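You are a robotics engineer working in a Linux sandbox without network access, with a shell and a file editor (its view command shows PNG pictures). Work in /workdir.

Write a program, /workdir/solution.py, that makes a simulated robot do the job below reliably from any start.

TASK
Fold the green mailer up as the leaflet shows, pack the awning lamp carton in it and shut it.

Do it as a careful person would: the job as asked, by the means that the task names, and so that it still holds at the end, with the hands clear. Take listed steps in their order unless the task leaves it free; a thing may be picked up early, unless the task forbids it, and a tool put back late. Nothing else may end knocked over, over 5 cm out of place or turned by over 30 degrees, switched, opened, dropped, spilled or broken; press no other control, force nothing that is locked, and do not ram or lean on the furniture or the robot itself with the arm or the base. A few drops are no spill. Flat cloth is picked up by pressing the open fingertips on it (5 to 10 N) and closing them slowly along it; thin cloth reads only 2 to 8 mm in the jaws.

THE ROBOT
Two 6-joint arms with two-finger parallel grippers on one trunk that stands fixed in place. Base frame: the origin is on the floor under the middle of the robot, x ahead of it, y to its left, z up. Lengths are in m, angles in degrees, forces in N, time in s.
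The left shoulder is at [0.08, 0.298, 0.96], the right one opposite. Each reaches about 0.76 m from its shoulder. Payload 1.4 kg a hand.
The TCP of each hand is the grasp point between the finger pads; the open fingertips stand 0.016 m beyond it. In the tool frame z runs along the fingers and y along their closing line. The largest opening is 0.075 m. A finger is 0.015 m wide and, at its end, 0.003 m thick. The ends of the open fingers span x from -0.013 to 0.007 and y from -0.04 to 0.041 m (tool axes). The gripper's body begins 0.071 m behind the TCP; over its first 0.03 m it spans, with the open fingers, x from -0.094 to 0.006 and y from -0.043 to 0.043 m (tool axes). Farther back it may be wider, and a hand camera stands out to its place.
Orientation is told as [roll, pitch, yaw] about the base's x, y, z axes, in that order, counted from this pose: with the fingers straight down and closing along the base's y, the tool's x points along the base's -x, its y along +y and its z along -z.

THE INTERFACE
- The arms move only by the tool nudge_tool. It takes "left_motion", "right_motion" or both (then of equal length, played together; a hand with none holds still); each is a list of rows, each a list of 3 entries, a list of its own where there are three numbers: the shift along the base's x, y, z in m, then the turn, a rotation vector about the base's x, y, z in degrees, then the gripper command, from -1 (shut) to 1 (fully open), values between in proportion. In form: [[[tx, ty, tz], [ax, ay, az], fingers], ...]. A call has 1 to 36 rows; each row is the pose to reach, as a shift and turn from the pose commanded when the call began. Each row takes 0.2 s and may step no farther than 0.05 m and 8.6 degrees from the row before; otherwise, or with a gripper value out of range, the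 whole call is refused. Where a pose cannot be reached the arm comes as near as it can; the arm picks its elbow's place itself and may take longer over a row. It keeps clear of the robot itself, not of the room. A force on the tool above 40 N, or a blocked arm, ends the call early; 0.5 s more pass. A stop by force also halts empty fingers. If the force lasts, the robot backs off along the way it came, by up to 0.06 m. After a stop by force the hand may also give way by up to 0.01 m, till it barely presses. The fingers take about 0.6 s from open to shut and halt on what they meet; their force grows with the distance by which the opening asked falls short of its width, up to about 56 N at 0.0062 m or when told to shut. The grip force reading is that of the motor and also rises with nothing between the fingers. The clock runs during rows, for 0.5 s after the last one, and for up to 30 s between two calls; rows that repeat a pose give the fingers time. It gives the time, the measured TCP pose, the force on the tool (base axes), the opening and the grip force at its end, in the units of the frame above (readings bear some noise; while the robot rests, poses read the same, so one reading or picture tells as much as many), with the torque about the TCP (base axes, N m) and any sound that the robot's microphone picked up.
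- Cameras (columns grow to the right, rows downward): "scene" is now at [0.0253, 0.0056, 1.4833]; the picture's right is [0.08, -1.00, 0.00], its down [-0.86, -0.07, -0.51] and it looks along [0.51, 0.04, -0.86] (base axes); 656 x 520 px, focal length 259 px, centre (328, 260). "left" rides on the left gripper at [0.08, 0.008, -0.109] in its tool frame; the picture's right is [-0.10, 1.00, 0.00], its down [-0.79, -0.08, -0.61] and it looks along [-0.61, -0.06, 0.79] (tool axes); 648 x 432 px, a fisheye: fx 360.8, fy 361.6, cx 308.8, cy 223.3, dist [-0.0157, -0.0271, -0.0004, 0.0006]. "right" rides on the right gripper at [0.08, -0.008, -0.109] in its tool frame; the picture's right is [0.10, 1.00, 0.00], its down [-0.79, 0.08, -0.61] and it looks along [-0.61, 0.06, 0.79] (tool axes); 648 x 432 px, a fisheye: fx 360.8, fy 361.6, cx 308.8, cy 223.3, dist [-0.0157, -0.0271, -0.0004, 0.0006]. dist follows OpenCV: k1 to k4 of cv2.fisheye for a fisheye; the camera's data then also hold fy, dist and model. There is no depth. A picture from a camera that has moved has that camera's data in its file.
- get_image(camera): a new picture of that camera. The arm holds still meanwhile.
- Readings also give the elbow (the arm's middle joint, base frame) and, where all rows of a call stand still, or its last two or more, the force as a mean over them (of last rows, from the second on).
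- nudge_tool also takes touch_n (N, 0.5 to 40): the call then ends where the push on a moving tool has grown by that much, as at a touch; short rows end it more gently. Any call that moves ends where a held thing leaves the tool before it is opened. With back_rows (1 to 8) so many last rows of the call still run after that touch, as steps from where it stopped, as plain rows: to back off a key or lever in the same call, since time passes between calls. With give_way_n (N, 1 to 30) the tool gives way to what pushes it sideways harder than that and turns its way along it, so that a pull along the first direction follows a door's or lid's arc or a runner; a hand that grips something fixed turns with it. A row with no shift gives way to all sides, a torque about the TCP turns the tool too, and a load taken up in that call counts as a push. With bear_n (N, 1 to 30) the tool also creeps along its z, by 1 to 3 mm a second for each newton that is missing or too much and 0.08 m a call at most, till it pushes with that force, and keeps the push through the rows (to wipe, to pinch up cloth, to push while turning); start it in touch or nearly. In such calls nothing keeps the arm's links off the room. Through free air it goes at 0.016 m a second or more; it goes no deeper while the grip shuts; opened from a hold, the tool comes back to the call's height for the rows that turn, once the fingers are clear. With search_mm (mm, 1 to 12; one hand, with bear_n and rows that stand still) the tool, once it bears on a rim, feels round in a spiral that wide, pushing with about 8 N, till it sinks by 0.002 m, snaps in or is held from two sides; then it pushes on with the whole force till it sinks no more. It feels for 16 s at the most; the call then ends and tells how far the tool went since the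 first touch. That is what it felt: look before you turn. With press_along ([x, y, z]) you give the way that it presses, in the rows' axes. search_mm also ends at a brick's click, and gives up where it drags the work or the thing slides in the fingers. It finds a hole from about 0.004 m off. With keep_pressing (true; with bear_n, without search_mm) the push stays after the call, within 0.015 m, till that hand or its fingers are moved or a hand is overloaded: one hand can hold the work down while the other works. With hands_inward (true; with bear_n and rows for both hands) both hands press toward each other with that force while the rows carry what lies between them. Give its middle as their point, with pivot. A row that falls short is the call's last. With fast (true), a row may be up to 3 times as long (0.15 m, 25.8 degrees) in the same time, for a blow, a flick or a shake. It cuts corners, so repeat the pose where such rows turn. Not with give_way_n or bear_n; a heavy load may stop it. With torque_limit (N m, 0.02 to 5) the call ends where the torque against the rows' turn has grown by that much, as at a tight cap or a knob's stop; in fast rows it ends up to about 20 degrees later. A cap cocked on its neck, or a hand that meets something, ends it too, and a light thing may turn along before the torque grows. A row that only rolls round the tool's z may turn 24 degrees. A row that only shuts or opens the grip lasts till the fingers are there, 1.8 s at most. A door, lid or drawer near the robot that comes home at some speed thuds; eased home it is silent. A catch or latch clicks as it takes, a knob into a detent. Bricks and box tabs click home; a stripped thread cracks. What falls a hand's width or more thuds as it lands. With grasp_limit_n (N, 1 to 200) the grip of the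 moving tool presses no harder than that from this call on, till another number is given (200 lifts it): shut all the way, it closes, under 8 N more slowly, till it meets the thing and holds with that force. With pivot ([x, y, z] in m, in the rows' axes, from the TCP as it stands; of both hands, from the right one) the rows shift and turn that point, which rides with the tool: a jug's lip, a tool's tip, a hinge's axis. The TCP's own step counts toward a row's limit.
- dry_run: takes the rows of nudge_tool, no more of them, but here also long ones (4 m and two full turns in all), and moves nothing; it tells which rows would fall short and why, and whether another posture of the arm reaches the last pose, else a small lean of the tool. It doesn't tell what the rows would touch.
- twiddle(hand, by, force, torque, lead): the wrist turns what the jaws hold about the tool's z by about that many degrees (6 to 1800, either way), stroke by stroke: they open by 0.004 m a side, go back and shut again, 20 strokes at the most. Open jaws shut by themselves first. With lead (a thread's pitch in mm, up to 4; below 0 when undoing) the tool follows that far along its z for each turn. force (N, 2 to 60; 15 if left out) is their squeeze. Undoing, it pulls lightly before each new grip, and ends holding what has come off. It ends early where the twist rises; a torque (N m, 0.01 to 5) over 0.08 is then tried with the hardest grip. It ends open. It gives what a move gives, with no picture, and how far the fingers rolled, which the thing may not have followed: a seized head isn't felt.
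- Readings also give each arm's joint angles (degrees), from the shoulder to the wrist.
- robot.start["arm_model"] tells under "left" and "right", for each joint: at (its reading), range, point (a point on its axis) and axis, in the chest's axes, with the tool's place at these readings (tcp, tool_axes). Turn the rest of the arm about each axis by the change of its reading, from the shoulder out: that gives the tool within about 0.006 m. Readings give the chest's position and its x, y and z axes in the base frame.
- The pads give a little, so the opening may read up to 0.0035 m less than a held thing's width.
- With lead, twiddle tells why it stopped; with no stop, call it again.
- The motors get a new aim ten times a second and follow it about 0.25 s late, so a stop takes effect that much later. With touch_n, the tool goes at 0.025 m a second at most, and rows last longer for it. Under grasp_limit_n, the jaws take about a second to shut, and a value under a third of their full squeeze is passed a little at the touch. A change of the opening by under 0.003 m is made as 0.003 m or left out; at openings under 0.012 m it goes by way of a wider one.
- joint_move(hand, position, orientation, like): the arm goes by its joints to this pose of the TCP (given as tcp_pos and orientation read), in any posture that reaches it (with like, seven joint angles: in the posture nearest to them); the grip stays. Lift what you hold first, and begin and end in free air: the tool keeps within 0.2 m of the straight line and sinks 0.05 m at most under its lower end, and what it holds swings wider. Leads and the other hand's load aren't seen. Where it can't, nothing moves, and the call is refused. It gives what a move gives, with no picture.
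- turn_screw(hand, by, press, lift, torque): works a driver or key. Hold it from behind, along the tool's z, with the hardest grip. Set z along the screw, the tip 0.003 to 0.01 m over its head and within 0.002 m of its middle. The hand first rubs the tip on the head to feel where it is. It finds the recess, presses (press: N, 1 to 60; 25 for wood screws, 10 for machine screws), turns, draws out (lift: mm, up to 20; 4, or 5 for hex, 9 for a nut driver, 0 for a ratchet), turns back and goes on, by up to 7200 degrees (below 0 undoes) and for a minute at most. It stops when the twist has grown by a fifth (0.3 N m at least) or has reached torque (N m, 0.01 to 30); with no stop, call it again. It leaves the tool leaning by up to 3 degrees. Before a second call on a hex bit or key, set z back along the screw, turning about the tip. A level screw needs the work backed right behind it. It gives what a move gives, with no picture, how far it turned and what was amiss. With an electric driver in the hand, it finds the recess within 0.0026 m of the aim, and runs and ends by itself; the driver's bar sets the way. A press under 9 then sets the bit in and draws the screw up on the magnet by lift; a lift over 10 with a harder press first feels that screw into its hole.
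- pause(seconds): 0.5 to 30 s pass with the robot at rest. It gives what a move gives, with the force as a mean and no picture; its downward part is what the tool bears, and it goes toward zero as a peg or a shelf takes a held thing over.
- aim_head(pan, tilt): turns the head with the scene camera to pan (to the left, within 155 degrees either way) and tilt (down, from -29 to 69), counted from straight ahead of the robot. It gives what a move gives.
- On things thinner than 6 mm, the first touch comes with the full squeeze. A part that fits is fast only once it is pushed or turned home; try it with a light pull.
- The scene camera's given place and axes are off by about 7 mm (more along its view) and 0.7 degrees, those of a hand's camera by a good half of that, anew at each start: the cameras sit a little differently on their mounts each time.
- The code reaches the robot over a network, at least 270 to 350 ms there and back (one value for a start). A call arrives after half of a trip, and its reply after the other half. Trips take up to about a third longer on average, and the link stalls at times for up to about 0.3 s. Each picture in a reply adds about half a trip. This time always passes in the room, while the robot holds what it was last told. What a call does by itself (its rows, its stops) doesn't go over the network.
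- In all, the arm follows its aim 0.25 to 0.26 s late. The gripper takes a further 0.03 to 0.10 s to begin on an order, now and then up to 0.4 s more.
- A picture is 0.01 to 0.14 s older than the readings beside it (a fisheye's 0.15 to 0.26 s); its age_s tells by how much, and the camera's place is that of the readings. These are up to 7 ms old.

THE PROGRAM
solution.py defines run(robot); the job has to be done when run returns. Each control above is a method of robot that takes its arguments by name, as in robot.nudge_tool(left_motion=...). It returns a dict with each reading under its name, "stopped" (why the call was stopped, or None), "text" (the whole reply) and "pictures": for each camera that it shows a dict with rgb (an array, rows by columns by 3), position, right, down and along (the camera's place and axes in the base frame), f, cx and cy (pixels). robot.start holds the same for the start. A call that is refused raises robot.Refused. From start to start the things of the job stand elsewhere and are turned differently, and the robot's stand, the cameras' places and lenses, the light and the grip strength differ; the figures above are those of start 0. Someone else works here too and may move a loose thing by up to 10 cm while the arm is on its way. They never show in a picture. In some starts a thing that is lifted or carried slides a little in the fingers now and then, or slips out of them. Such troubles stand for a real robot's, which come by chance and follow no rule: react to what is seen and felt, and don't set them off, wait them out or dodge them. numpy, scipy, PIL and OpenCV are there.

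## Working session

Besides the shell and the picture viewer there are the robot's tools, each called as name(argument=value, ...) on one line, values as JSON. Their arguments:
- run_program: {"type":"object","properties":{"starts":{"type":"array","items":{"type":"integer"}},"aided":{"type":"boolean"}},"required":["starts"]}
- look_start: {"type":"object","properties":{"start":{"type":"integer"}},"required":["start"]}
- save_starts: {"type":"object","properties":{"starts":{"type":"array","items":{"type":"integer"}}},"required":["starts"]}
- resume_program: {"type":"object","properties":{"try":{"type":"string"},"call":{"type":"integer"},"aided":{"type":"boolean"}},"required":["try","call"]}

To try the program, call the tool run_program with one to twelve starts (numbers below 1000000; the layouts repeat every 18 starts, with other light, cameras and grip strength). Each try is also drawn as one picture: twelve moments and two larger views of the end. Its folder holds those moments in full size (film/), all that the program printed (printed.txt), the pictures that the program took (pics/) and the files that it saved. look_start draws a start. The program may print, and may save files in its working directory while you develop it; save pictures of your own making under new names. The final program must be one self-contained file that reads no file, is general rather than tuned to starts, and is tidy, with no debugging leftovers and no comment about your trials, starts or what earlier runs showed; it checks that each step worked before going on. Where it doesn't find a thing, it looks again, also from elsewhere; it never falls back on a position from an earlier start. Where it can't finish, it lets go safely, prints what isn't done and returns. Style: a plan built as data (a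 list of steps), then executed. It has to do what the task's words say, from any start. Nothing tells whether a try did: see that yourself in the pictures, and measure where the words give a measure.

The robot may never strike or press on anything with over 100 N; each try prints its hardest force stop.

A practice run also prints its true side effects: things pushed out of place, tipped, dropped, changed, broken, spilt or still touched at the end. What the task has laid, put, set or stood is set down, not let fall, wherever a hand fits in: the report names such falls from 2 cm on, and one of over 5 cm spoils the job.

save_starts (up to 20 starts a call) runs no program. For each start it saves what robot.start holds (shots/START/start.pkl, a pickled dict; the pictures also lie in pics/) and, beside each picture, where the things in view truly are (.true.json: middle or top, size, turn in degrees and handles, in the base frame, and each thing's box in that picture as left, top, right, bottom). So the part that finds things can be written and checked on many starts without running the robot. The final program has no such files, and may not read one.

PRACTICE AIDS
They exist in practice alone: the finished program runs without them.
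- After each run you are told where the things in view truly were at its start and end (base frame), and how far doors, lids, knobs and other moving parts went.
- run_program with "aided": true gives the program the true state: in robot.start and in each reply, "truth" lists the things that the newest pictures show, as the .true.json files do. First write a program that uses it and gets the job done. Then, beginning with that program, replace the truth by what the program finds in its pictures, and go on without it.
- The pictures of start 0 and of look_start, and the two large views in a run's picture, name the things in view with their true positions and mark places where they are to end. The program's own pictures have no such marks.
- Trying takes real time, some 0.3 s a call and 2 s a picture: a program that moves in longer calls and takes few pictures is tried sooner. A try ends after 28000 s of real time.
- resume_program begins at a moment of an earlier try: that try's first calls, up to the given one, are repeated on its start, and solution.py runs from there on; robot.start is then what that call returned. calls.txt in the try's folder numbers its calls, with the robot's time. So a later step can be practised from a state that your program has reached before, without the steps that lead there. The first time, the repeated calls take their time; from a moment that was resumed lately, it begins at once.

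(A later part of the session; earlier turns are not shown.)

```bash
cd /workdir && cat exp/steps.py
```

```text
def crease(name, angles={}):
    """A panel's crease in the mailer's frame: a point on it, and its direction."""
    parent, point, axis, _ = PANELS[name]
    M = fold(angles)[parent]
    return apply(M, vec(*point, CARD / 2)), M[:3, :3] @ vec(*axis, 0)


def steps(a, b, size):
    return np.linspace(a, b, int(np.ceil(abs(b - a) / size)) + 1)[1:]


def along(w, distance):
    return w.but(shift=distance * w.T[:3, 2])


def slack(w):
    return w.but(push=(0, 0, 0), twist=(0, 0, 0))


def place_at(x, y, yaw):
    return pose(rz(np.radians(yaw)), (x, y, 0.74))


def rim_planes(outline):
    corners = cv2.convexHull(np.float32(outline))[:, 0].astype(float)
    edges = np.roll(corners, -1, 0) - corners
    normals = edges[:, ::-1] * (1, -1) / np.linalg.norm(edges, axis=1, keepdims=True)
    return normals, np.sum(normals * corners, 1)


RIMS = {name: rim_planes(panel[3]) for name, panel in PANELS.items()}


def beside(name, points):
    """How far outside a panel's rim points of the flat blank lie; below 0 on the panel."""
    return (points[:, :2] @ RIMS[name][0].T - RIMS[name][1]).max(1)


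def card_clearance(placed, points):
    """How far points lie from the nearest panel."""
    local = {name: apply(inverse(M), points) for name, M in placed.items()}
    return np.min([np.hypot(np.maximum(beside(name, p), 0), p[:, 2] - CARD / 2) for name, p in local.items()], 0) - CARD / 2


def room(job, arm, w, placed=None, whole=False):
    """How much room an arm has at a way: to its joints' limits, the robot's body, the table, the other arm and the card."""
    q, turning = solve(arm.side, job.box @ w.T)
    read, other = q - arm.offset + arm.strain(q, w.carried(job.box)), job.other(arm)
    centres, as_read = balls(arm.side, q, w.opening), balls(arm.side, read, w.opening)
    counted = whole | (BALL_SPREAD[:, 1] == 0)
    found = [0.15 * min(turning, (read - JOINT_LOW).min(), (JOINT_HIGH - read).min(), 1.35 - abs(q[4])), body_clearance(arm.side, as_read),
             (centres[:, 2] - BALL_RADIUS - job.box[2, 3])[counted].min(), arm_clearance(as_read, balls(other.side, other.aim, other.opening))]
    if placed:
        found.append((card_clearance(placed, apply(inverse(job.box), centres)) - BALL_RADIUS)[counted].min())
    return min(found)


def first_with_room(job, arm, options, make, need=0.012):
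    """The first option whose ways leave the arm room enough, else the one that leaves most.
    `make` gives an option's ways, each with the crease angles that have changed by then."""
    rooms = []
    for option in options:
        rooms.append(min(room(job, arm, w, fold({**job.angle, **angles})) for w, angles in make(option)))
        if rooms[-1] >= need:
            break
    if max(rooms) < need or len(rooms) > 1: print('   option', int(np.argmax(rooms)), 'of', len(options), round(max(rooms), 3))
    return options[int(np.argmax(rooms))]


def by_joints(job, arm, a, b):
    """Ways from one way to another with the tool's place going straight and the wrist's joints turning evenly."""
    qa, qb = (solve(arm.side, job.box @ w.T)[0] for w in (a, b))
    count = int(max(gap(a.T, b.T)[0] / 0.045, np.abs(qb - qa).max() / 0.135)) + 1
    return [Way(pose(job.box[:3, :3].T @ forward(arm.side, qa + t * (qb - qa))[:3, :3], a.toward(b, t).T[:3, 3]),
                a.toward(b, t).opening) for t in np.arange(1, count + 1) / count]


def travel(job, arm, goal):
    """Takes the hand through free air, by the shortest of some detours that keeps it clear of everything."""
    here, placed = slack(job.now(arm)), fold(job.angle)

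    def lifted(w, height, shift):
        return w.but(shift=UP * max(0, height - w.T[2, 3]) + shift)

    shifts = [vec(0, 0, 0), -0.05 * AWAY, 0.07 * arm.out - 0.03 * AWAY, 0.04 * AWAY]
    routes = [[here, lifted(here, h, a), lifted(goal, h, b), goal] for h in (0.08, 0.12, 0.16, 0.2, 0.25) for a in shifts for b in shifts]
    routes.sort(key=lambda r: sum(gap(a.T, b.T)[0] for a, b in zip(r, r[1:])))
    ends = [(w.T[:3, 3], room(job, arm, w, placed, True)) for w in (here, goal)]
    best, most = None, -np.inf
    for route in routes:
        path, spare = [w for a, b in zip(route, route[1:]) for w in by_joints(job, arm, a, b)], 0.0
        for w in path:
            need = min([0.025] + [free - 0.002 + 0.15 * np.linalg.norm(w.T[:3, 3] - p) for p, free in ends])
            spare = min(spare, room(job, arm, w, placed, True) - need)
            if spare <= most:
                break
        if spare > most:
            best, most = path, spare
        if most == 0:
            break
    if most < 0 or min(f for _, f in ends) < 0.005: print('   travel spare', round(most, 3), [round(f, 3) for _, f in ends])
    job.go(arm, *best, step=0.047, degrees=8.2)


def park(job, arm):
    job.refresh()
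    travel(job, arm, way(vec(0.3, -0.46 * MIRROR[arm.side], 0.95), leaning(vec(-1, 0, 0), 0, vec(-1, 0, 0)), OPEN).carried(inverse(job.box)))


def pry(job, arm, name, root, out, length, camera, slants=range(0, 41, 4)):
    """Starts a flat panel: one finger holds its root down, the other lifts its end by friction."""
    job.refresh()

    def at(r, z, lean, opening, push=(0, 0, 0)):
        a = np.radians(slant)
        return way(root + r * out + (z + 0.006 * abs(np.sin(a))) * UP, leaning(out, lean, camera) @ ry(-a), opening, -out, push=push)

    def extremes(option):
        nonlocal slant
        slant = option
        return [(at(start, z, lean, OPEN), {}) for z, lean in ((0, 2), (0.06, 2), (0.0, -40), (0.04, -40))]

    start, slant = length + 0.007 - OPEN, 0
    slant = first_with_room(job, arm, slants, extremes)
    travel(job, arm, at(start, 0.05, 2, OPEN))
    job.look(arm)
    job.go(arm, at(start, 0.02, 2, OPEN), step=0.02)
    job.look(arm)
    down = at(start, 0.003, 2, OPEN, -14 * UP)
    job.go(arm, at(start, 0.008, 2, OPEN), slack(down), down.but(push=-5 * UP), down.but(push=-10 * UP), down, down, step=0.005)
    job.go(arm, *[down.but(opening=length - 0.002)] * 3, grip=200)
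    width = arm.opening
    start += (OPEN - width) / 2
    tilted = [at(start, 0.003 + 0.0025 * np.sin(np.radians(a)), -a, width, -14 * UP).but(opening=0) for a in np.linspace(0, 40, 11)]
    job.go(arm, *tilted, grip=6)
    job.show('tilted')
    job.go(arm, at(start, 0.008, -40, width).but(opening=OPEN), at(start, 0.04, -40, width).but(opening=OPEN), at(start, 0.07, -10, OPEN), grip=200)
    job.show('pried')
    job.expect(job.angles[name] > 8, 'pry')


def hold(job, arm, spot, postures, force=10, opening=0, ahead={}):
    """Presses the floor down with the fingertips; a posture is (bearing of the camera from the robot's side outward, lean)."""
    job.refresh()

    def make(posture):
        a = np.radians(posture[0])
        camera = np.sin(a) * arm.out - np.cos(a) * AWAY
        return way(spot + 0.004 * UP, leaning(camera, posture[1], camera), opening)

    w = make(first_with_room(job, arm, postures, lambda p: [(make(p), ahead), (make(p).but(shift=0.08 * UP), {})]))
    force = min(force, 0.055 / give(job, arm, w, UP))
    travel(job, arm, w.but(shift=0.09 * UP, opening=OPEN))
    job.look(arm)
    job.go(arm, w.but(shift=0.09 * UP), w.but(shift=0.09 * UP), w.but(shift=0.016 * UP, pace=0.025), w.but(pace=GENTLE), *[w.but(push=-f * force * UP) for f in (0.1, 0.3, 0.6, 1)])
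    job.show('holds')


def let_go(job, arm):
    here = job.now(arm)
    job.go(arm, here.but(push=0.5 * here.push), slack(here), slack(here).but(shift=0.03 * UP), slack(here).but(shift=0.12 * UP))


def spring(name, angle):
    """The moment with which a crease pushes back when it is first folded to an angle."""
    length = {"front": 0.21, "back": 0.21, "lid": 0.19, "flap": 0.185, "ear": 0.058, "outer": 0.133, "wing": 0.12, "inner": 0.127}
    return STIFFNESS * length[name.split()[-1]] * np.radians(angle - 0.62 * max(0, angle - 15))


STIFFNESS = 1.1
FINGER_PROFILE = np.array([(-0.07, -0.094, 0.027), (-0.055, -0.075, 0.025), (-0.033, -0.045, 0.016), (-0.0111, -0.026, 0.0073), (0.016, -0.0076, 0.0025)])
SHUT_FINGERS = np.array([(x, side * np.interp(z, *FINGER_PROFILE[:, [0, 2]].T), z - TIP) for z in np.linspace(-0.07, 0.016, 44)
                         for x in np.linspace(np.interp(z, *FINGER_PROFILE[:, :2].T), 0.006, 9) for side in (-1, 1)])


def behind(names, angles, point, R):
    """Where the tip of shut fingers is when they touch panels from outside, as near to a point of the first as can be."""
    placed = fold(angles)
    tip, normal = apply(placed[names[0]], point), placed[names[0]][:3, 2]
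    sunk = 0.0
    for name in names:
        points = apply(inverse(placed[name]), tip + SHUT_FINGERS @ R.T)
        sunk = max([sunk, *points[beside(name, points) < 0, 2]])
    return tip - sunk * normal, normal


def settle(job, arm, most=8):
    """Pushes harder or softer, by as much as the hand has stopped short of its way or gone beyond it."""
    here = job.now(arm)
    if not here.push.any():
        return
    direction = job.box[:3, :3] @ unit(here.push)
    J = jacobian(arm.side, arm.joints + arm.offset)[:3]
    short = (arm.wanted().T - arm.measured())[:3, 3] @ direction
    more = np.clip(short / (direction @ (J / JOINT_STIFFNESS) @ J.T @ direction), 0, most)
    if short > 0.002:
        print('   settle', round(short * 1000, 1), 'mm', np.linalg.norm(here.push).round(1), '+', more.round(1), 'N')
        job.go(arm, *[here.but(push=here.push + t * more * unit(here.push)) for t in (0.5, 1, 1)])


def sweep(job, arm, name, near, far, postures, to, also=(), wait=0):
    """Shut fingers get behind a panel and fold it. They touch at `near`, or toward `far` while the table is in the way."""
    job.refresh()
    pivot, axis = crease(name, job.angle)

    def at(angle, R, loaded=True):
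        for t in np.linspace(0, 1, 13):
            tip, normal = behind((name, *also), {**job.angle, name: angle}, vec(*near, 0) * (1 - t) + t * vec(*far, 0), R)
            if tip[2] >= 0.005:
                break
        lever = max(np.cross(tip - pivot, normal) @ axis, 0.035)
        return way(np.maximum(tip, (-1, -1, 0.004)), R, 0, push=loaded * normal * spring(name, angle) / lever)

    start = job.angle[name]
    M = fold(job.angle)[name]
    outward = M[:3, :3] @ unit(vec(*far, 0) - vec(*near, 0))
    flat = M[2, 2] > 0.85
    aside = unit(outward * (1, 1, 0)) if flat else unit(0.6 * outward - M[:3, 2] * (1, 1, 0))
    k = first_with_room(job, arm, range(len(postures)), lambda k: [w for R in [postures[k]] for w in (
        (at(start, R).but(shift=0.018 * aside), {}), (at(start, R).but(shift=0.018 * aside + 0.05 * UP), {}),
        (at(80, R), {name: 80}), (at(to, R), {name: to}))], need=0.012)
    R = postures[k]
    under = at(start, R, False)
    travel(job, arm, under.but(shift=0.018 * aside + 0.05 * UP))
    job.look(arm)
    path = [at(a, R) for a in steps(start, to, 7)]
    approach = [under.but(shift=a * aside + b * UP, pace=c) for a, b, c in ((0.018, 0.015, STEADY), (0.013, 0.003, GENTLE), (0, 0, 0.006))]
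    if flat:
        low = under.but(shift=-0.002 * UP)
        approach = [approach[0], low.but(shift=0.015 * aside, pace=GENTLE), low.but(shift=0.015 * aside, push=-1.5 * UP), low.but(push=-UP - aside, pace=0.005)]
    job.go(arm, *approach, *path[:3], step=0.015)
    job.show('started')
    approach, path = [], path[3:]
    job.go(arm, *approach, *path, path[-1], step=0.015)
    settle(job, arm)
    job.show('swept')
    if wait:
        job.note(job.robot.pause(seconds=wait))
    rest = rest_after(to) - 10
    free = at(rest, R, False)
    job.go(arm, *[at(a, R, False) for a in steps(to, rest, 25)], along(free, -0.03).but(shift=0.01 * UP), along(free, -0.04).but(shift=0.06 * UP), step=0.02)
    job.show('left')


def slanted(R, slants):
    return [R @ ry(-np.radians(a)) for a in slants]


def ear_hold(name, angles, slant, opening):
    """A hand about a back ear, its fingers slanting from the ear's length toward the wall's top."""
    M, s = fold(angles)[name], MIRROR[name.split()[0]]
    a = np.radians(slant)
    R = M[:3, :3] @ aim(vec(-s * np.cos(a), -np.sin(a), 0), vec(s * np.sin(a), -np.cos(a), 0))
    return way(apply(M, vec(s * (EAR_U + 0.04), HALF_V + 0.03, CARD / 2)) + 0.008 * R[:, 2], R, opening)


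def roll(job, arm, stay):
    """One finger rolls the inner wall over the ears and down while the other stays outside; then they squeeze it home."""
    job.refresh()
    outer, top, inner = (f"{arm.side} {n}" for n in ("outer", "top", "inner"))
    s, v = MIRROR[arm.side], -0.03
    a0, t0, i0 = (job.angle[n] for n in (outer, top, inner))

    def at(turned, slant, loaded=True):
        rise = min(90.0, turned - t0 - i0)
        share = (turned - rise - t0 - i0) / (180 - t0 - i0)
        M = fold({outer: rise, top: t0 + share * (90 - t0), inner: i0 + share * (90 - i0)})[inner]
        tip = apply(M, vec(s * (INNER_U + 0.042), v, 0)) + arm.out * np.interp(turned, (90, 180), (0.0025, 0))
        lean = np.interp(turned, (165, 205), (35, 0))
        opening = 0.06 if turned < 170 else min(0.06, (HALF_U + CARD / 2 - s * tip[0]) / np.cos(np.radians(lean)))
        push = M[:3, 2] * np.interp(turned, (60, 130, 270), (0.8, 1.5, 3)) * loaded
        if turned > 180:
            push = push * (0, 0, 1) - 0.5 * UP
        return way(tip, leaning(arm.out, lean, -AWAY) @ ry(-np.radians(slant)), opening, -arm.out, push=push)

    start = a0 + t0 + i0
    slant = first_with_room(job, arm, range(6, 31, 4), lambda g: [(at(a, g), {outer: min(90, a - t0 - i0), top: 90 * (a > 170), inner: 90 * (a > 170)}) for a in (start, 170, 205, 270)])
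    first = at(start, slant, False)
    travel(job, arm, first.but(shift=0.03 * arm.out + 0.01 * UP))
    job.look(arm)
    job.go(arm, first.but(shift=0.02 * arm.out), first, *[at(a, slant) for a in steps(start, 180, 7)], step=0.015, grip=20)
    job.show('over')
    job.go(arm, *[at(a, slant) for a in steps(180, 225, 6)], step=0.015)
    job.show('half')
    job.go(arm, *[at(a, slant) for a in steps(225, 270, 6)], *[at(270, slant).but(opening=0)] * 3, step=0.015)
    job.show('squeezed')
    if stay:
        return job.go(arm, at(270, slant).but(opening=0, push=-3 * UP), grip=200)
    done = at(270, slant, False)
    done = done.but(opening=0.035)
    job.go(arm, done, done, done.but(shift=0.07 * UP), grip=200)
    job.show('rolled')


def unpinch(job, arm):
    here = slack(job.now(arm))
    job.go(arm, here, here.but(opening=0.03), here.but(opening=0.03), along(here, -0.06).but(opening=0.03, shift=0.02 * UP), grip=200)
    job.show('let go')


def give(job, arm, w, direction):
    """How far the soft joints let the tool yield for each newton from a direction."""
    J = jacobian(arm.side, solve(arm.side, job.box @ w.T)[0])[:3]
    return np.linalg.norm((J / JOINT_STIFFNESS) @ J.T @ job.box[:3, :3] @ direction)


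def slide(job, arm, goal, spot=vec(0, 0, 0)):
    """Two fingertips press on the floor and slide the mailer over the table."""
    job.refresh()
    hold(job, arm, spot, [(b, l) for l in (5, 15, 25) for b in (0, 30, 60)], 9, OPEN)
    for _ in range(3):
        job.refresh()
        shift = job.box[:3, :3].T @ (goal - job.box)[:3, 3]
        if np.linalg.norm(shift) < 0.007:
            break
        job.go(arm, job.now(arm).but(shift=shift), step=0.008)
        job.show('slid')
    job.refresh()


def rest_after(angle):
    return 0.59 * max(0, angle - 15)


def raise_back(job, arm, stay, wait=0):
    """Pinches a back ear and turns the back wall up by it; to stay, presses the ear down on the floor."""
    job.refresh()
    name, start = arm.side + " back ear", dict(job.angle)

    def angles(t, option):
        return {**start, "back": (1 - t) * start["back"] + t * option[0], name: start[name] + min(1, 2 * t) * (option[1] - start[name])}

    def at(t, option, loaded=True):
        moment = spring("back", angles(t, option)["back"]) * min(1, 3 * t)
        return ear_hold(name, angles(t, option), option[2], 0).but(push=-8 * loaded * stay * t * t * UP, twist=loaded * RIGHT * moment)

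    options = [(wall, ear, slant) for wall in ((91,) if stay else (91, 84, 77, 70, 60, 50)) for ear in ((98,) if stay else (90, 60, 35)) for slant in range(56, -9, -8)]
    option = first_with_room(job, arm, options, lambda o: [
        (along(at(0, o), -0.06).but(opening=0.04), {}), (at(0, o).but(opening=0.04), {}), (at(1, o), angles(1, o))], need=0.012)
    print('   stroke', option)
    around = at(0, option).but(opening=0.036)
    travel(job, arm, along(around, -0.06))
    job.look(arm)
    held = around.but(opening=0)
    job.go(arm, along(around, -0.04), around, held, held, held, step=0.02, grip=200 if stay else 25)
    job.show('pinched')
    job.expect(0.0005 < arm.opening < 0.006, 'pinch')
    path = [at(t, option) for t in steps(0, 1, 0.1)]
    job.go(arm, *path, path[-1], step=0.015)
    job.show('stands')
    if not stay:
        if wait:
            job.note(job.robot.pause(seconds=wait))
        rest = max(0, (rest_after(option[0]) * (1 + wait / 240) - start["back"]) / (option[0] - start["back"]))
        job.go(arm, *[at(t, option, False) for t in steps(1, rest, 0.15)], step=0.015)
        unpinch(job, arm)


def drag(job, arm, goal):
    """Pinches an upright back ear and draws the flat blank to a place by it."""
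    job.refresh()
    if gap(job.box, goal)[0] < 0.015 and gap(job.box, goal)[1] < 0.06:
        return
    name, moved = arm.side + " back ear", inverse(job.box) @ goal
    slant = first_with_room(job, arm, (0, -8, 8, -16, -24), lambda g: [(along(ear_hold(name, job.angle, g, 0.04), -d).carried(M), {}) for d in (0, 0.06) for M in (np.eye(4), moved)])
    around = ear_hold(name, job.angle, slant, 0.036)
    travel(job, arm, along(around, -0.06))
    job.look(arm)
    held = around.but(opening=0)
    job.go(arm, along(around, -0.04), around, held, held, held, step=0.02, grip=200)
    job.expect(0.0005 < arm.opening < 0.006, 'pinch')
    for _ in range(2):
        job.refresh()
        job.go(arm, job.now(arm).carried(inverse(job.box) @ goal), step=0.015)
        job.show('dragged')
    job.refresh()
    unpinch(job, arm)
```

```bash
cd /workdir && cat src/kin.py; cat tools/bx.sh tools/par.sh; cat sim/run.py
```

```text
import time

import cv2
import numpy as np
from scipy import ndimage
from scipy.optimize import least_squares
from scipy.spatial.transform import Rotation

SIDES = ("left", "right")
MIRROR = {"left": -1.0, "right": 1.0}
DOWN = np.diag([-1.0, 1.0, -1.0])
WRIST_TO_TCP = np.array([0.044, 0.0, 0.1663])
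UPPER_ARM, FOREARM, FOREARM_BEND, WRIST_LINK = 0.264, np.hypot(0.245, 0.06), np.arctan2(0.06, 0.245), 0.074
JOINT_LOW = np.radians([-148, -88, -88, -178, -88, -118])
JOINT_HIGH = np.radians([148, 118, 85, -2, 88, 118])


def vec(*values):
    return np.array(values, float)


def unit(v):
    return np.asarray(v, float) / np.linalg.norm(v)


def rx(a):
    c, s = np.cos(a), np.sin(a)
    return np.array([[1, 0, 0], [0, c, -s], [0, s, c]])


def ry(a):
    c, s = np.cos(a), np.sin(a)
    return np.array([[c, 0, s], [0, 1, 0], [-s, 0, c]])


def rz(a):
    c, s = np.cos(a), np.sin(a)
    return np.array([[c, -s, 0], [s, c, 0], [0, 0, 1]])


def turn(rotvec):
    return cv2.Rodrigues(np.asarray(rotvec, float))[0]


def rotvec(R):
    return Rotation.from_matrix(R).as_rotvec()


def pose(R=np.eye(3), p=(0, 0, 0)):
    T = np.eye(4)
    T[:3, :3], T[:3, 3] = R, p
    return T


def inverse(T):
    return pose(T[:3, :3].T, -T[:3, :3].T @ T[:3, 3])


def apply(T, points):
    return np.asarray(points, float) @ T[:3, :3].T + T[:3, 3]


def blend(A, B, t):
    return pose(turn(t * rotvec(B[:3, :3] @ A[:3, :3].T)) @ A[:3, :3], (1 - t) * A[:3, 3] + t * B[:3, 3])


def gap(A, B):
    """Distance and angle between two poses."""
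    return np.linalg.norm(A[:3, 3] - B[:3, 3]), np.linalg.norm(rotvec(B[:3, :3] @ A[:3, :3].T))


def arm_base(side):
    return vec(0.06, -0.3 * MIRROR[side], 0.96)


def chain(side, q):
    """Tool pose, and a point on and the direction of each joint's axis."""
    R0 = rz(q[0])
    R1, R2, R3 = R0 @ ry(q[1]), R0 @ ry(q[1] + q[2]), R0 @ ry(q[1] + q[2] + q[3])
    R4 = R3 @ rx(-q[4])
    R5 = R4 @ rz(-q[5]) @ DOWN
    shoulder = arm_base(side) + 0.02 * R0[:, 0]
    elbow = shoulder + UPPER_ARM * R1[:, 2]
    wrist = elbow + R2 @ vec(0.245, 0, 0.06)
    centre = wrist - WRIST_LINK * R3[:, 2]
    points = np.array([arm_base(side), shoulder, elbow, wrist, centre, centre])
    axes = np.array([R0[:, 2], R0[:, 1], R0[:, 1], R0[:, 1], -R3[:, 0], -R4[:, 2]])
    return pose(R5, centre + R5 @ WRIST_TO_TCP), points, axes


def forward(side, q):
    return chain(side, q)[0]


def jacobian(side, q):
    T, points, axes = chain(side, q)
    return np.vstack([np.cross(axes, T[:3, 3] - points).T, axes.T])


def solve(side, T):
    """Joint angles for a tool pose, and the room (rad) left to the nearest limit; below 0: out of reach."""
    centre = T[:3, 3] - T[:3, :3] @ WRIST_TO_TCP - arm_base(side)
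    yaw = np.arctan2(centre[1], centre[0])
    M = rz(-yaw) @ T[:3, :3] @ DOWN
    pitch = np.arctan2(M[0, 2], M[2, 2])
    swing = np.arcsin(np.clip(M[1, 2], -1, 1))
    roll = -np.arctan2(M[1, 0], M[1, 1])
    r = np.hypot(centre[0], centre[1]) - 0.02 + WRIST_LINK * np.sin(pitch)
    h = centre[2] + WRIST_LINK * np.cos(pitch)
    c = (r * r + h * h - UPPER_ARM ** 2 - FOREARM ** 2) / (2 * UPPER_ARM * FOREARM)
    bend = np.arccos(np.clip(c, -1, 1))
    shoulder = np.arctan2(r, h) - np.arctan2(FOREARM * np.sin(bend), UPPER_ARM + FOREARM * np.cos(bend))
    elbow = bend - np.pi / 2 + FOREARM_BEND
    q = vec(yaw, shoulder, elbow, pitch - shoulder - elbow, swing, roll)
    room = min((q - JOINT_LOW).min(), (JOINT_HIGH - q).min(), bend - 0.25 if c < 1 else 0.75 - c)
    return q, room


def read_pose(reply, side):
    R = Rotation.from_euler("xyz", reply[side + "_orientation"], degrees=True).as_matrix() @ DOWN
    return pose(R, reply[side + "_tcp_pos"])


def read_joints(reply, side):
    a, s = np.radians(reply[side + "_joint angles"]), MIRROR[side]
    return vec(s * a[0], a[1], a[3] - np.pi / 2, a[4] - np.pi / 2, s * (a[5] - np.pi / 2), s * a[6])


def aim(pointing, back):
    """Tool axes: z along `pointing`, x (the camera's side) as near to `back` as can be."""
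    z = unit(pointing)
    x = unit(np.asarray(back, float) - np.dot(back, z) * z)
    return np.column_stack([x, np.cross(z, x), z])
#!/bin/bash
# usage: bx.sh out.py files...
o=$1; shift; cd /workdir; cat src/kin.py src/cam.py src/model.py src/body.py src/fit.py src/mount.py src/motion.py exp/job.py "$@" > $o
#!/bin/bash
# usage: par.sh prog "opts" starts...
p=$1; o=$2; shift; shift; echo "$@" | tr ' ' '\n' | xargs -P2 -I{} sh -c "python3 /workdir/sim/run.py $p {} $o > /tmp/o{}.txt 2>&1"
for s in "$@"; do echo "#### $s"; grep -v "^   look\|^$" /tmp/o$s.txt | cut -c1-${W:-170} | tail -${N:-200}; done
"""usage: run.py prog.py start [k=v ...]"""
import sys,time,os
sys.path[:0]=['/workdir/sim','/workdir/tools']
from world import *
from mont import montage
def trial(prog,start,out=None,extra={},**par):
    W=World(start,**par); out=out or f'/tmp/sim{start}'; os.makedirs(out,exist_ok=True); src=open(prog).read(); os.chdir(out)
    G={'SIM':W,**extra}; exec(compile(src,prog,'exec'),G); W.job=G['run'](W); return W,G
if __name__=='__main__':
    par={k:eval(v) for k,v in (a.split('=',1) for a in sys.argv[3:])}; t=time.time(); par.setdefault('film',1); par.setdefault('blind',1); keep=par.pop('keep',20)
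    W,G=trial(os.path.abspath(sys.argv[1]),int(sys.argv[2]),**par)
    print(open('log.txt').read()); print('sim',round(W.d.time),'real',round(time.time()-t),{k:round(v,2) for k,v in W.P.items() if k in('k','mu_f','mu_c','sett')})
    if W.film: montage([f for _,f in W.film][-keep:],'/workdir/out/film.png',cols=4,labels=[l for l,_ in W.film][-keep:])
```

```bash
cd /workdir && cat sim/world.py | cut -c1-260
```

```text
"""Stand-in for the robot and the mailer, for developing motions."""
import pickle,json,os,copy,mujoco
from scipy.spatial import ConvexHull
for f in ['kin','cam','model','body']: exec(open(f'/workdir/src/{f}.py').read())
KP=vec(75,75,75,13,13,10); BAND=np.radians([0.4,0.88,0.95,1.05,0.95,1.0])
LONG={'front':'front wall','back':'back wall','lid':'lid','flap':'tuck flap'}
for s in SIDES: LONG.update({s+' front ear':s+' front ear',s+' back ear':s+' back ear',s+' outer':s+' outer wall',s+' top':s+' wall top',s+' inner':s+' inner wall',s+' wing':s+' lid wing'})
LENGTH={'front':.21,'back':.21,'lid':.193,'flap':.185,'ear':.058,'outer':.133,'top':.127,'inner':.127,'wing':.12}
def S(a): return ' '.join(f'{x:.6g}' for x in np.ravel(a))
def slab(rows): return np.array([(x,y,z) for z,x0,x1,y0,y1 in rows for x in (x0,x1) for y in (y0,y1)])
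def boxv(c,h): return np.array(c)+np.array([(a,b,d) for a in(-1,1) for b in(-1,1) for d in(-1,1)])*h
def cyl(a,b,r,n=10):
    a,b=vec(*a),vec(*b); R=aim(b-a,(0.3,0.9,0.2)); ring=np.array([R@vec(np.cos(t),np.sin(t),0)*r for t in np.arange(n)*2*np.pi/n]); return np.vstack([a+ring,b+ring])
FINGER=[slab([(0.016,-.0076,.006,0,.0025),(-.0111,-.026,.006,0,.0073)]),slab([(-.0111,-.026,.006,.0002,.0073),(-.033,-.045,.006,.0008,.016)]),slab([(-.033,-.045,.006,.0008,.016),(-.055,-.075,.006,.001,.025),(-.07,-.094,.006,.001,.027)])]
def layout(i):
    T={}
    for c in ['scene','left','right']:
        for t in json.load(open(f'/workdir/shots/{i%18}/pics/000_{c}.true.json'))['things']: T[t['name']]=t
    return T
class World:
    class Refused(Exception): pass
    def __init__(self,start,aided=True,seed=None,place=None,angles={},**par):
        rng=self.rng=np.random.default_rng(start if seed is None else seed); self.aided=aided
        P=self.P=dict(k=rng.uniform(.8,1.4),mu_f=rng.uniform(.7,1.0),mu_c=rng.uniform(.45,.6),mu_t=.5,neg=-130,limit=175,sett=rng.uniform(.56,.6),offs=1.0,imp=10,noslip=0,click=12,mass=0.48); P.update(par)
        self.start0=pickle.load(open(f'/workdir/shots/{start%18}/start.pkl','rb')); L=layout(start)
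        m=L['green mailer']; x,y,yaw=place or (*m['centre'][:2],m['yaw']); self.meshes=[]; self.look={}
        def geom(name,V,colour,attr): self.meshes.append(f'<mesh name="{name}" vertex="{S(V)}"/>'); self.look[name]=(V,colour); return f'<geom name="{name}" type="mesh" mesh="{name}" {attr}/>'
        def panel(n):
            parent,pt,ax,outline=PANELS[n]; o=np.array(outline); V=np.array([(*p,z) for p in o for z in (0,CARD)])
            area=abs(np.sum(o[:,0]*np.roll(o[:,1],-1)-o[:,1]*np.roll(o[:,0],-1)))/2
            j=f'<joint name="{n}" pos="{S((*pt,CARD/2))}" axis="{S((*ax,0))}" range="{P["neg"]} {P["limit"]}" armature="2e-5" solreflimit="0.005 1" solimpfriction="0.99 0.99 0.001"/>' if parent else '<freejoint name="floor"/>'
            at='' if parent else f'pos="{x} {y} 0.7401" euler="0 0 {yaw}"'
            return f'<body name="{n}" {at}>'+j+geom(n,V,(62,128,78),f'mass="{area*P["mass"]}" friction="{P["mu_c"]}" contype="1" conaffinity="1"')+''.join(panel(c) for c in PANELS if PANELS[c][0]==n)+'</body>'
        def arm(s):
            bit=2 if s=='left' else 4; A=f'contype="{bit}" conaffinity="{7-bit}" mass="0.001" priority="1" friction="0.5"'; dark=(38,38,40); k=[0]
            def g(V,a=A,c=dark): k[0]+=1; return geom(f'{s}{k[0]}',V,c,a)
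            def J(i,pos,ax,mass): return f'<body name="{s}L{i}" pos="{S(pos)}" gravcomp="1"><inertial pos="0 0 0" mass="{mass}" diaginertia="1e-3 1e-3 1e-3"/><joint name="{s}J{i}" axis="{ax}" armature="{0.05 if i<3 else 0.01}" damping="{KP[i]*0.09}" frictionlo
            F=''.join(f'<body name="{s}F{i}" gravcomp="1"><inertial pos="0 0 0" mass="0.05" diaginertia="2e-5 2e-5 2e-5"/><joint name="{s}F{i}" type="slide" axis="0 {sg} 0" range="-0.002 0.0375" armature="0.3" damping="30"/>'+''.join(g(V*(1,sg,1),A.replace('"0
            hand=g(boxv((-.044,0,-.08),(.05,.043,.01)))+g(cyl((-.044,0,-.09),(-.044,0,-.195),.03))+g(boxv((-.083,0,-.101),(.014,.012,.011)))+g(boxv((.035,0,-.119),(.05,.006,.005)))+g(boxv((.092,-.008*MIRROR[s],-.121),(.011,.011,.011)))
            return (J(0,arm_base(s),'0 0 1',1)+J(1,(.02,0,0),'0 1 0',1)+g(cyl((0,0,0),(0,0,.264),.04),'contype="0" conaffinity="0"',(230,225,220))+J(2,(0,0,.264),'0 1 0',.8)+g(cyl((0,0,0),(.22,0,.05),.035),A,(230,225,220))
                +J(3,(.245,0,.06),'0 1 0',.5)+g(cyl((0,-.035,0),(0,.035,0),.03))+g(cyl((.04,0,-.074),(.092,0,-.074),.029))+J(4,(0,0,-.074),'-1 0 0',.3)+J(5,(0,0,0),'0 0 -1',.3)
                +f'<body name="{s}T" pos="{S(DOWN@WRIST_TO_TCP)}" quat="0 0 1 0" gravcomp="1"><inertial pos="-0.04 0 -0.1" mass="0.3" diaginertia="5e-4 5e-4 5e-4"/>'+hand+F+'</body>'*7)
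        def loose(n,t,half,mass,col): return f'<body name="{n}" pos="{t["centre"][0]} {t["centre"][1]} {0.7435+half[2]}" euler="0 0 {t["yaw"]}"><freejoint name="{n}"/>'+geom(n,boxv((0,0,0),half),col,f'mass="{mass}" friction="0.5"')+'</body>'
        things=loose('carton',L['awning lamp carton'],(.065,.026,.016),.08,(225,200,60))
        if 'drill bit' in L: things+=loose('bit',L['drill bit'],(.052,.003,.003),.02,(90,70,40))
        self.look['table']=(boxv((.5,.05,.72),(.42,.7,.02)),(205,168,120)); self.look['platform']=(boxv((-.05,0,.825),(.195,.42,.027)),(50,50,52))
        bodies=panel('floor')+arm('left')+arm('right')
        xml=f'''<mujoco><option timestep="0.002" cone="elliptic" impratio="{P['imp']}" integrator="implicitfast" noslip_iterations="{P['noslip']}"><flag multiccd="enable"/></option>
<default><geom solref="0.005 1" solimp="0.95 0.99 0.001"/></default><asset>{''.join(self.meshes)}</asset><worldbody><geom name="table" type="plane" size="2 2 0.1" pos="0 0 0.74" friction="{P['mu_t']}"/>{bodies}{things}</worldbody>
<contact>{''.join(f'<exclude body1="{s} outer" body2="{s} inner"/>' for s in SIDES)}</contact>
<equality>{''.join(f'<joint joint1="{s}F0" joint2="{s}F1" solref="0.005 1" solimp="0.99 0.999 0.001"/>' for s in SIDES)}</equality>
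<actuator>{''.join(f'<position joint="{s}J{i}" kp="{KP[i]}"/>' for s in SIDES for i in range(6))}{''.join(f'<position joint="{s}F{i}" kp="18000" forcelimited="true" forcerange="-56 56"/>' for s in SIDES for i in range(2))}</actuator></mujoco>'''
        m=self.m=mujoco.MjModel.from_xml_string(xml); d=self.d=mujoco.MjData(m)
        self.names=[n for n in PANELS if n!='floor']; self.jid=np.array([m.joint(n).id for n in self.names]); self.qa=m.jnt_qposadr[self.jid]; da=m.jnt_dofadr[self.jid]
        self.K=np.array([LENGTH[n.split()[-1]] for n in self.names])*P['k']; m.jnt_stiffness[self.jid]=self.K; m.dof_damping[da]=self.K*0.03; m.dof_frictionloss[da]=self.K*np.radians(P.get('band',2.5))
        self.set=np.zeros(len(self.names)); self.latched={s:False for s in SIDES}
        for n,a in angles.items(): i=self.names.index(n); d.qpos[self.qa[i]]=self.set[i]=np.radians(a)
        self.aq={s:m.joint(s+'J0').qposadr[0] for s in SIDES}; self.cmd={}; self.aim={}; self.goal={}; self.grip={}; self.limit={}; self.gpos={}; self.dq={}; self.wob={}; self.mount={}; self.camerr={}
        for k,s in enumerate(SIDES):
            self.dq[s]=np.radians(rng.normal(0,1,6)*[1,.7,.9,1.8,2.5,3])*P['offs']; self.wob[s]=rng.normal(0,1,(6,6))*np.radians(.25)*P['offs']
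            self.cmd[s]=read_pose(self.start0,s); q=self.q0=solve(s,self.cmd[s])[0]; self.aim[s]=q.copy(); self.goal[s]=q.copy(); d.qpos[self.aq[s]:self.aq[s]+6]=q+self.off(s,q); d.qpos[self.aq[s]+6:self.aq[s]+8]=.0375
            self.grip[s]=self.gpos[s]=.075; self.limit[s]=56
            self.mount[s]=inverse(self.cmd[s])@View(self.start0['pictures'][s]).T; self.camerr[s]=pose(turn(rng.normal(0,.004,3)*P['offs']),rng.normal(0,.002,3)*P['offs'])
        self.camerr['scene']=pose(turn(rng.normal(0,.007,3)*P['offs']),rng.normal(0,.004,3)*P['offs']); self.head=list(self.start0['head pan, tilt']); self.sceneT=View(self.start0['pictures']['scene']).T
        self.events=[]; self.film=[]; self.rays={}; self.calls=0; self.hard=0; self.touched=set(); self.sound=[]; self.ontick=None; self.peak=np.zeros(len(self.names))
        self.planes={}
        for n,(V,c) in self.look.items(): e=np.unique(ConvexHull(V).equations.round(6),axis=0); self.planes[n]=(e,V.mean(0),np.linalg.norm(V-V.mean(0),axis=1).max(),vec(*c))
        self.wait(0.3); self.d.time=0; self.origin={n:self.body(n) for n in ('carton','bit') if n in self.look}
        self.start=self.reply(None); self.start['pictures']={c:self.picture(c) for c in ('scene','left','right')}
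    def off(self,s,q): return self.dq[s]+self.wob[s]@np.sin(q)
    def body(self,n): b=self.d.body(n); return pose(b.xmat.reshape(3,3),b.xpos)
    def q(self,s): t=self.d.qpos[self.aq[s]:self.aq[s]+6]; return t-self.off(s,t-self.dq[s])
    def opening(self,s): return float(self.d.qpos[self.aq[s]+6:self.aq[s]+8].sum())
    def angles(self): return dict(zip(self.names,np.degrees(self.d.qpos[self.qa])))
    def tick(self):
        m,d=self.m,self.d; th=d.qpos[self.qa]; y=np.radians(15); c=self.P['sett']; self.peak=np.maximum(self.peak,th)
        self.set=np.where(th>y,np.maximum(self.set,c*(th-y)),np.where(th<-y,np.minimum(self.set,c*(th+y)),self.set))
        back=np.radians(18); self.set=np.where(self.set>0,np.minimum(self.set,np.maximum(th+back,0)),np.maximum(self.set,np.minimum(th-back,0)))
        m.qpos_spring[self.qa]=self.set
        for k,s in enumerate(SIDES):
            ii=[self.names.index(f'{s} {n}') for n in ('outer','top','inner')]; a=np.degrees(th[ii])
            if not self.latched[s] and abs(a[0]-90)<self.P['click'] and abs(a.sum()-270)<self.P['click']*.7: self.latched[s]=True; m.jnt_stiffness[self.jid[ii]]=8; self.sound.append('click'); self.note(s+' click')
            if self.latched[s]: m.qpos_spring[self.qa[ii]]=np.pi/2
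            self.aim[s]+=(self.goal[s]-self.aim[s])*0.13; d.ctrl[6*k:6*k+6]=self.aim[s]+self.off(s,self.aim[s])
            lim=self.limit[s]; w=self.opening(s); want=self.grip[s]-(0.0062 if self.grip[s]<1e-4 else 0); rate=0.02*(0.125 if lim>=56 or want>self.gpos[s] else 0.075 if lim>=8 else 0.025)
            self.gpos[s]=max(self.gpos[s]+np.clip(want-self.gpos[s],-rate,rate),w-0.0065); d.ctrl[12+2*k:14+2*k]=self.gpos[s]/2; m.actuator_forcerange[12+2*k:14+2*k]=(-min(lim,56),56)
        mujoco.mj_step(m,d,10)
        if self.ontick: self.ontick(self)
    def wait(self,t):
        for _ in range(int(round(t/0.02))): self.tick()
    def note(self,t): self.events.append(f'{self.d.time:.0f}s call {self.calls}: {t}')
    def wrench(self,s): q=self.q(s); J=jacobian(s,q); return -np.linalg.solve(J@J.T+1e-5*np.eye(6),J@(KP*(self.aim[s]-q)))
    def load(self,s):
        mujoco.mj_rnePostConstraint(self.m,self.d); b=self.m.body(s+'L0').id; return float(np.linalg.norm(self.d.cfrc_ext[b:b+9,3:].sum(0)))
    def contacts(self):
        out={}; f=np.zeros(6)
        for i,c in enumerate(self.d.contact):
            a,b=sorted((self.m.geom(c.geom1).name,self.m.geom(c.geom2).name)); mujoco.mj_contactForce(self.m,self.d,i,f)
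            if f[0]>0.02: out[a,b]=out.get((a,b),0)+f[0]
        return out
    def reply(self,stopped,text=''):
        r=dict(stopped=stopped,text=text+' '.join(self.sound),time_s=round(self.d.time,1)); self.sound=[]; r['head pan, tilt']=list(self.head)
        for k,s in enumerate(SIDES):
            q=self.q(s); T=forward(s,q); W=self.wrench(s); g=MIRROR[s]; a=np.degrees(q)
            r.update({s+'_tcp_pos':T[:3,3].round(4).tolist(),s+'_orientation':Rotation.from_matrix(T[:3,:3]@DOWN).as_euler('xyz',degrees=True).round(1).tolist(),s+'_wrist_force':W[:3].round(1).tolist(),s+'_moment':W[3:].round(2).tolist(),
                s+'_opening':round(max(0,self.opening(s)),4),s+'_gripper_force':round(max(0,-self.d.actuator_force[12+2*k]),1),s+'_joint angles':np.round([g*a[0],a[1],0,a[2]+90,a[3]+90,g*a[4]+90,g*a[5]],1).tolist()})
        if self.aided:
            def thing(n,T,h): return dict(name=n,centre=apply(T,(0,0,h)).tolist(),yaw=np.degrees(np.arctan2(T[1,0],T[0,0])),tilt=round(np.degrees(np.arccos(min(1,T[2,2])))))
            r['truth']=[thing('green mailer',self.body('floor'),CARD/2),thing('awning lamp carton',self.body('carton'),0)]+[dict(name='green mailer '+LONG[n],now=round(a,1)) for n,a in self.angles().items()]
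        r['pictures']={}; return r
    def shortfall(self,P,G):
        Q={}
        for s in SIDES:
            Q[s],room=solve(s,P[s])
            if room<-0.003: return Q,f'{s}: out of reach {np.degrees(Q[s]).round()}'
        B={s:balls(s,Q[s],G[s]) for s in SIDES}
        for s in SIDES:
            if body_clearance(s,B[s])<0: return Q,f"{s}: the arm would meet the robot's body"
        return Q,('the arm would meet the other arm' if arm_clearance(B['left'],B['right'])<-0.005 else None)
    def nudge_tool(self,left_motion=None,right_motion=None,grasp_limit_n=None):
        M={s:r for s,r in zip(SIDES,(left_motion,right_motion)) if r}; n=len(next(iter(M.values()))); self.calls+=1
        assert 1<=n<=36 and all(len(r)==n for r in M.values())
        C=dict(self.cmd); rows={s:[pose(turn(np.radians(a))@C[s][:3,:3],C[s][:3,3]+t) for t,a,g in r] for s,r in M.items()}
        for s in M:
            for A,B in zip([C[s]]+rows[s],rows[s]):
                dd,a=gap(A,B)
                if dd>0.0501 or a>np.radians(8.61): raise self.Refused('row too long')
            if any(abs(g)>1 for _,_,g in M[s]): raise self.Refused('gripper value')
            if grasp_limit_n: self.limit[s]=grasp_limit_n
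        self.wait(0.18); stopped=None; text=''; short=[]
        for i in range(n):
            P={s:rows[s][i] if s in M else C[s] for s in SIDES}; only=all(gap(P[s],self.cmd[s])[0]<1e-6 and gap(P[s],self.cmd[s])[1]<1e-5 for s in M); changed=False
            for s in M: g=(M[s][i][2]+1)*0.0375; changed|=abs(g-self.grip[s])>1e-4; self.grip[s]=g
            Q,why=self.shortfall(P,{s:self.opening(s) for s in SIDES})
            if why:
                short.append(i+1); reason=why
                Q={s:np.clip(Q[s],JOINT_LOW,JOINT_HIGH) if 'reach' in why and s in Q else self.goal[s] for s in SIDES}; P={s:forward(s,Q[s]) if s in M else P[s] for s in SIDES}
            A=dict(self.goal); self.cmd=P; steps=max(10,int(max(np.abs(Q[s]-A[s]).max() for s in M)/0.025))
            for k in range(steps+(80 if only and changed else 0)):
                if k>=steps and all(abs(self.d.qvel[self.m.joint(s+'F0').dofadr[0]])<0.003 for s in M): break
                for s in M: self.goal[s]=A[s]+(Q[s]-A[s])*min(1,(k+1)/steps)
                self.tick()
                if k%5==4:
                    for s in M:
                        F=self.load(s); lag=gap(forward(s,self.aim[s]),forward(s,self.q(s)))[0]; slow=np.abs(self.d.qvel[self.m.joint(s+'J0').dofadr[0]:][:6]).max()<0.2; self.hard=max(self.hard,F)
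                        if F>38 or (slow and lag>0.078): stopped=f'stopped in row {i+1} ({s} hand): force {F:.0f} N, lag {lag:.3f}'
                    if stopped: break
            if stopped:
                self.note(stopped)
                for s in SIDES: self.goal[s]=self.q(s); self.cmd[s]=forward(s,self.goal[s])
                break
            if short: break
        if short: text=''.join(f"{s} hand out of reach, approached as far as the arm can: rows {', '.join(map(str,short))} ({reason})\n" for s in M)
        self.wait(0.5); r=self.reply(stopped,text+(stopped or '')); self.wait(0.18); return r
    def pause(self,seconds): self.calls+=1; self.wait(seconds+0.35); return self.reply(None)
    def aim_head(self,pan,tilt):
        self.calls+=1; H=lambda p,t: pose(rz(np.radians(p))@ry(np.radians(t)),(0,0,1.51)); self.sceneT=H(pan,tilt)@inverse(H(*self.head))@self.sceneT; self.head=[pan,tilt]; self.wait(1); return self.reply(None)
    def get_image(self,camera): self.calls+=1; self.wait(0.25); r={k:v for k,v in self.reply(None).items() if k in('truth','text','stopped')}; r['pictures']={camera:self.picture(camera)}; self.wait(0.25); return r
    def picture(self,c):
        p=dict(self.start0['pictures'][c]); T=self.sceneT if c=='scene' else forward(c,self.q(c))@self.mount[c]; p.update(position=T[:3,3],right=T[:3,0],down=T[:3,1],along=T[:3,2])
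        if c not in self.rays: h,w=p['rgb'].shape[:2]; self.rays[c]=View(p).rays(np.dstack(np.meshgrid(np.arange(w),np.arange(h)))).astype(np.float32)
        if self.P.get('blind'): p['rgb']=p['rgb']*0; return p
        p['rgb']=self.render((T if c=='scene' else self.body(c+'T')@self.mount[c])@self.camerr[c],self.rays[c],hide=(c+'10',c+'11') if c!='scene' else ()); return p
    def render(self,T,rays,hide=()):
        h,w=rays.shape[:2]; D=rays.reshape(-1,3); depth=np.full(len(D),9,np.float32); img=np.full((len(D),3),150,np.float32); sun=unit((-.3,.35,1))
        coarse=rays[4::8,4::8]; cell=(np.minimum(np.arange(h)//8,coarse.shape[0]-1)[:,None]*coarse.shape[1]+np.minimum(np.arange(w)//8,coarse.shape[1]-1)).ravel(); coarse=coarse.reshape(-1,3)
        def cast(d,n,b):
            a=d@n.T; t=b/np.where(np.abs(a)<1e-9,1e-9,a); enter=np.where(a<0,t,-9); k=enter.argmax(1); t0=enter[np.arange(len(k)),k]; return t0,k,(t0<np.where(a>=0,t,9).min(1))&(t0>0.004)
        for name,(e,c,r,col) in self.planes.items():
            if name in hide: continue
            B=np.eye(4) if name in('table','platform') else self.body(self.m.body(self.m.geom(name).bodyid[0]).name); C=inverse(B)@T
            n=(e[:,:3]@C[:3,:3]).astype(np.float32); b=(-e[:,3]-e[:,:3]@C[:3,3]).astype(np.float32); far=np.linalg.norm(c-C[:3,3])+r
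            fat=b+np.float32(far*0.03); idx=np.flatnonzero((cast(coarse,n,fat)[2]|(fat.min()>-0.005))[cell])
            if not len(idx): continue
            t,k,hit=cast(D[idx],n,b); hit&=t<depth[idx]; N=e[:,:3]@B[:3,:3].T
            depth[idx[hit]]=t[hit]; img[idx[hit]]=(col*(0.55+0.45*np.maximum(N@sun,0)+0.1*N[:,0]**2)[:,None])[k[hit]]
        return np.clip(cv2.GaussianBlur(img.reshape(h,w,3),(0,0),0.7),0,255).astype(np.uint8)
    def shot(self,eye=(-.35,-.45,.4),size=(330,250),f=420,at=(0,0.03,0.05)):
        B=self.body('floor'); B=pose(rz(np.arctan2(B[1,0],B[0,0])),(B[0,3],B[1,3],.74)); e=apply(B,eye); R=aim(apply(B,at)-e,(0,0,-1))@rz(-np.pi/2)
        X,Y=np.meshgrid(np.arange(size[0])-size[0]/2,np.arange(size[1])-size[1]/2); rays=np.dstack([X/f,Y/f,np.ones_like(X)]); rays/=np.linalg.norm(rays,axis=2,keepdims=True)
        return self.render(pose(R,e),rays.astype(np.float32),hide=('platform','left12','left13','right12','right13'))
```

```bash
cd /workdir && tools/bx.sh /tmp/p.py exp/steps.py exp/m3.py && time N=120 tools/par.sh /tmp/p.py "film=0 W=(0.405,0.17,-93)" 13 7 | head -130
```

```text
#### 13
== 0 park right 
== 1 pry left left back ear
[8] tilted 14s @307,183,-85 l[-129,93,23]w58 LBE=41
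[9] pried 16s @307,180,-85 l[-147,93,77]w75 LBE=15
== 2 hold right 
[12] holds 25s @307,180,-85 l[-147,93,77]w75 r[51,-16,6]w0 
== 3 sweep left left back ear
[15] started 33s @307,180,-85 l[-148,94,18]w0 r[51,-16,6]w0 LBE=34
[16] swept 38s @307,180,-85 l[-67,94,13]w0 r[50,-16,6]w0 LBE=168
[17] left 40s @307,180,-85 l[-142,93,133]w0 r[50,-16,6]w0 LBE=89
== 4 let_go right 
== 5 drag left 
== 6 hold right 
[21] holds 48s @307,180,-85 l[-142,93,133]w0 r[50,-16,6]w0 
== 7 raise_back left 
   option 95 of 162 0.015
   stroke (70, 60, 16)
[24] pinched 55s @307,180,-85 l[-106,94,34]w2 r[50,-16,6]w0 
[25] stands 59s @307,180,-85 l[-121,51,38]w2 r[50,-16,6]w0 back=68 LBE=60
[27] let go 64s @307,180,-85 l[-147,61,109]w30 r[50,-16,6]w0 back=24 lid=-4 LBE=76
== 8 raise_back left 
   option 38 of 162 0.022
   stroke (84, 60, 40)
[30] pinched 69s @307,180,-85 l[-113,76,42]w2 r[50,-16,6]w0 
[31] stands 72s @308,180,-85 l[-122,41,30]w2 r[50,-16,6]w0 back=82 LBE=60
[34] let go 108s @308,180,-86 l[-141,56,115]w30 r[48,-16,6]w0 back=33 LBE=76
== 9 let_go right 
== 10 park right 
== 11 slide left 
[39] holds 121s @308,180,-86 l[0,-1,4]w75 
[40] slid 124s @340,177,-85 l[0,6,5]w75 
[41] slid 126s @400,167,-83 l[2,13,4]w75 
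== 12 let_go left 
== 13 hold left 
   option 1 of 4 0.013
[45] holds 136s @415,165,-82 l[-69,31,7]w50 LBE=59
== 14 pry right front
   option 2 of 3 -0.107
   TEXT 50 stopped in row 9 (right hand): force 13 N, lag 0.082
[50] FAILED stopped 147s @415,165,-82 l[-69,31,7]w50 r[46,-99,4]w75 
sim 147 real 15 {'k': 1.32, 'mu_f': 0.96, 'mu_c': 0.57, 'sett': 0.57}
#### 7
== 0 park right
== 10 pry left
[8] tilted 15s @346,202,-88 l[-201,-1,24]w57 LI=40
[9] pried 18s @344,210,-88 l[-206,0,76]w75 LI=14
==  hold right
[12] holds 26s @344,210,-88 l[-206,0,77]w75 r[59,-1,6]w0 
== 14 sweep left
[15] started 34s @344,209,-88 l[-217,-26,9]w0 r[59,-1,6]w0 LT=6 LI=26
[16] sweep 37s @344,209,-88 l[-99,-26,68]w0 r[58,-1,6]w0 LO=86 LT=82
[16] swept 37s @344,209,-88 l[-99,-26,68]w0 r[58,-1,6]w0 
[17] left 40s @344,209,-88 l[-199,-35,99]w0 r[58,0,6]w0 LO=16 LT=49 LI=16
== 25 roll left
[20] over 47s @344,209,-88 l[-91,-30,57]w53 r[58,0,6]w0 LO=39 LT=88 LI=56
[21] half 49s @344,209,-88 l[-96,-31,35]w39 r[58,0,6]w0 LO=31 LT=92 LI=65
[22] squeezed 52s @344,209,-88 l[-106,-33,21]w0 r[58,0,6]w0 LO=18 LI=79
[23] rolled 54s @344,209,-88 l[-104,-35,88]w35 r[58,0,6]w0 LO=32 LT=57 LI=45
==  park left
   travel spare 0.0 [np.float64(0.002), np.float64(0.038)]
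==  let_go right
sim 59 real 7 {'k': 1.18, 'mu_f': 0.97, 'mu_c': 0.57, 'sett': 0.57}sh: -c: line 1: syntax error near unexpected token `('
sh: -c: line 1: `python3 /workdir/sim/run.py /tmp/p.py 13 film=0 W=(0.405,0.17,-93) > /tmp/o13.txt 2>&1'
sh: -c: line 1: syntax error near unexpected token `('
sh: -c: line 1: `python3 /workdir/sim/run.py /tmp/p.py 7 film=0 W=(0.405,0.17,-93) > /tmp/o7.txt 2>&1'

real	0m0.020s
user	0m0.019s
sys	0m0.013s
```

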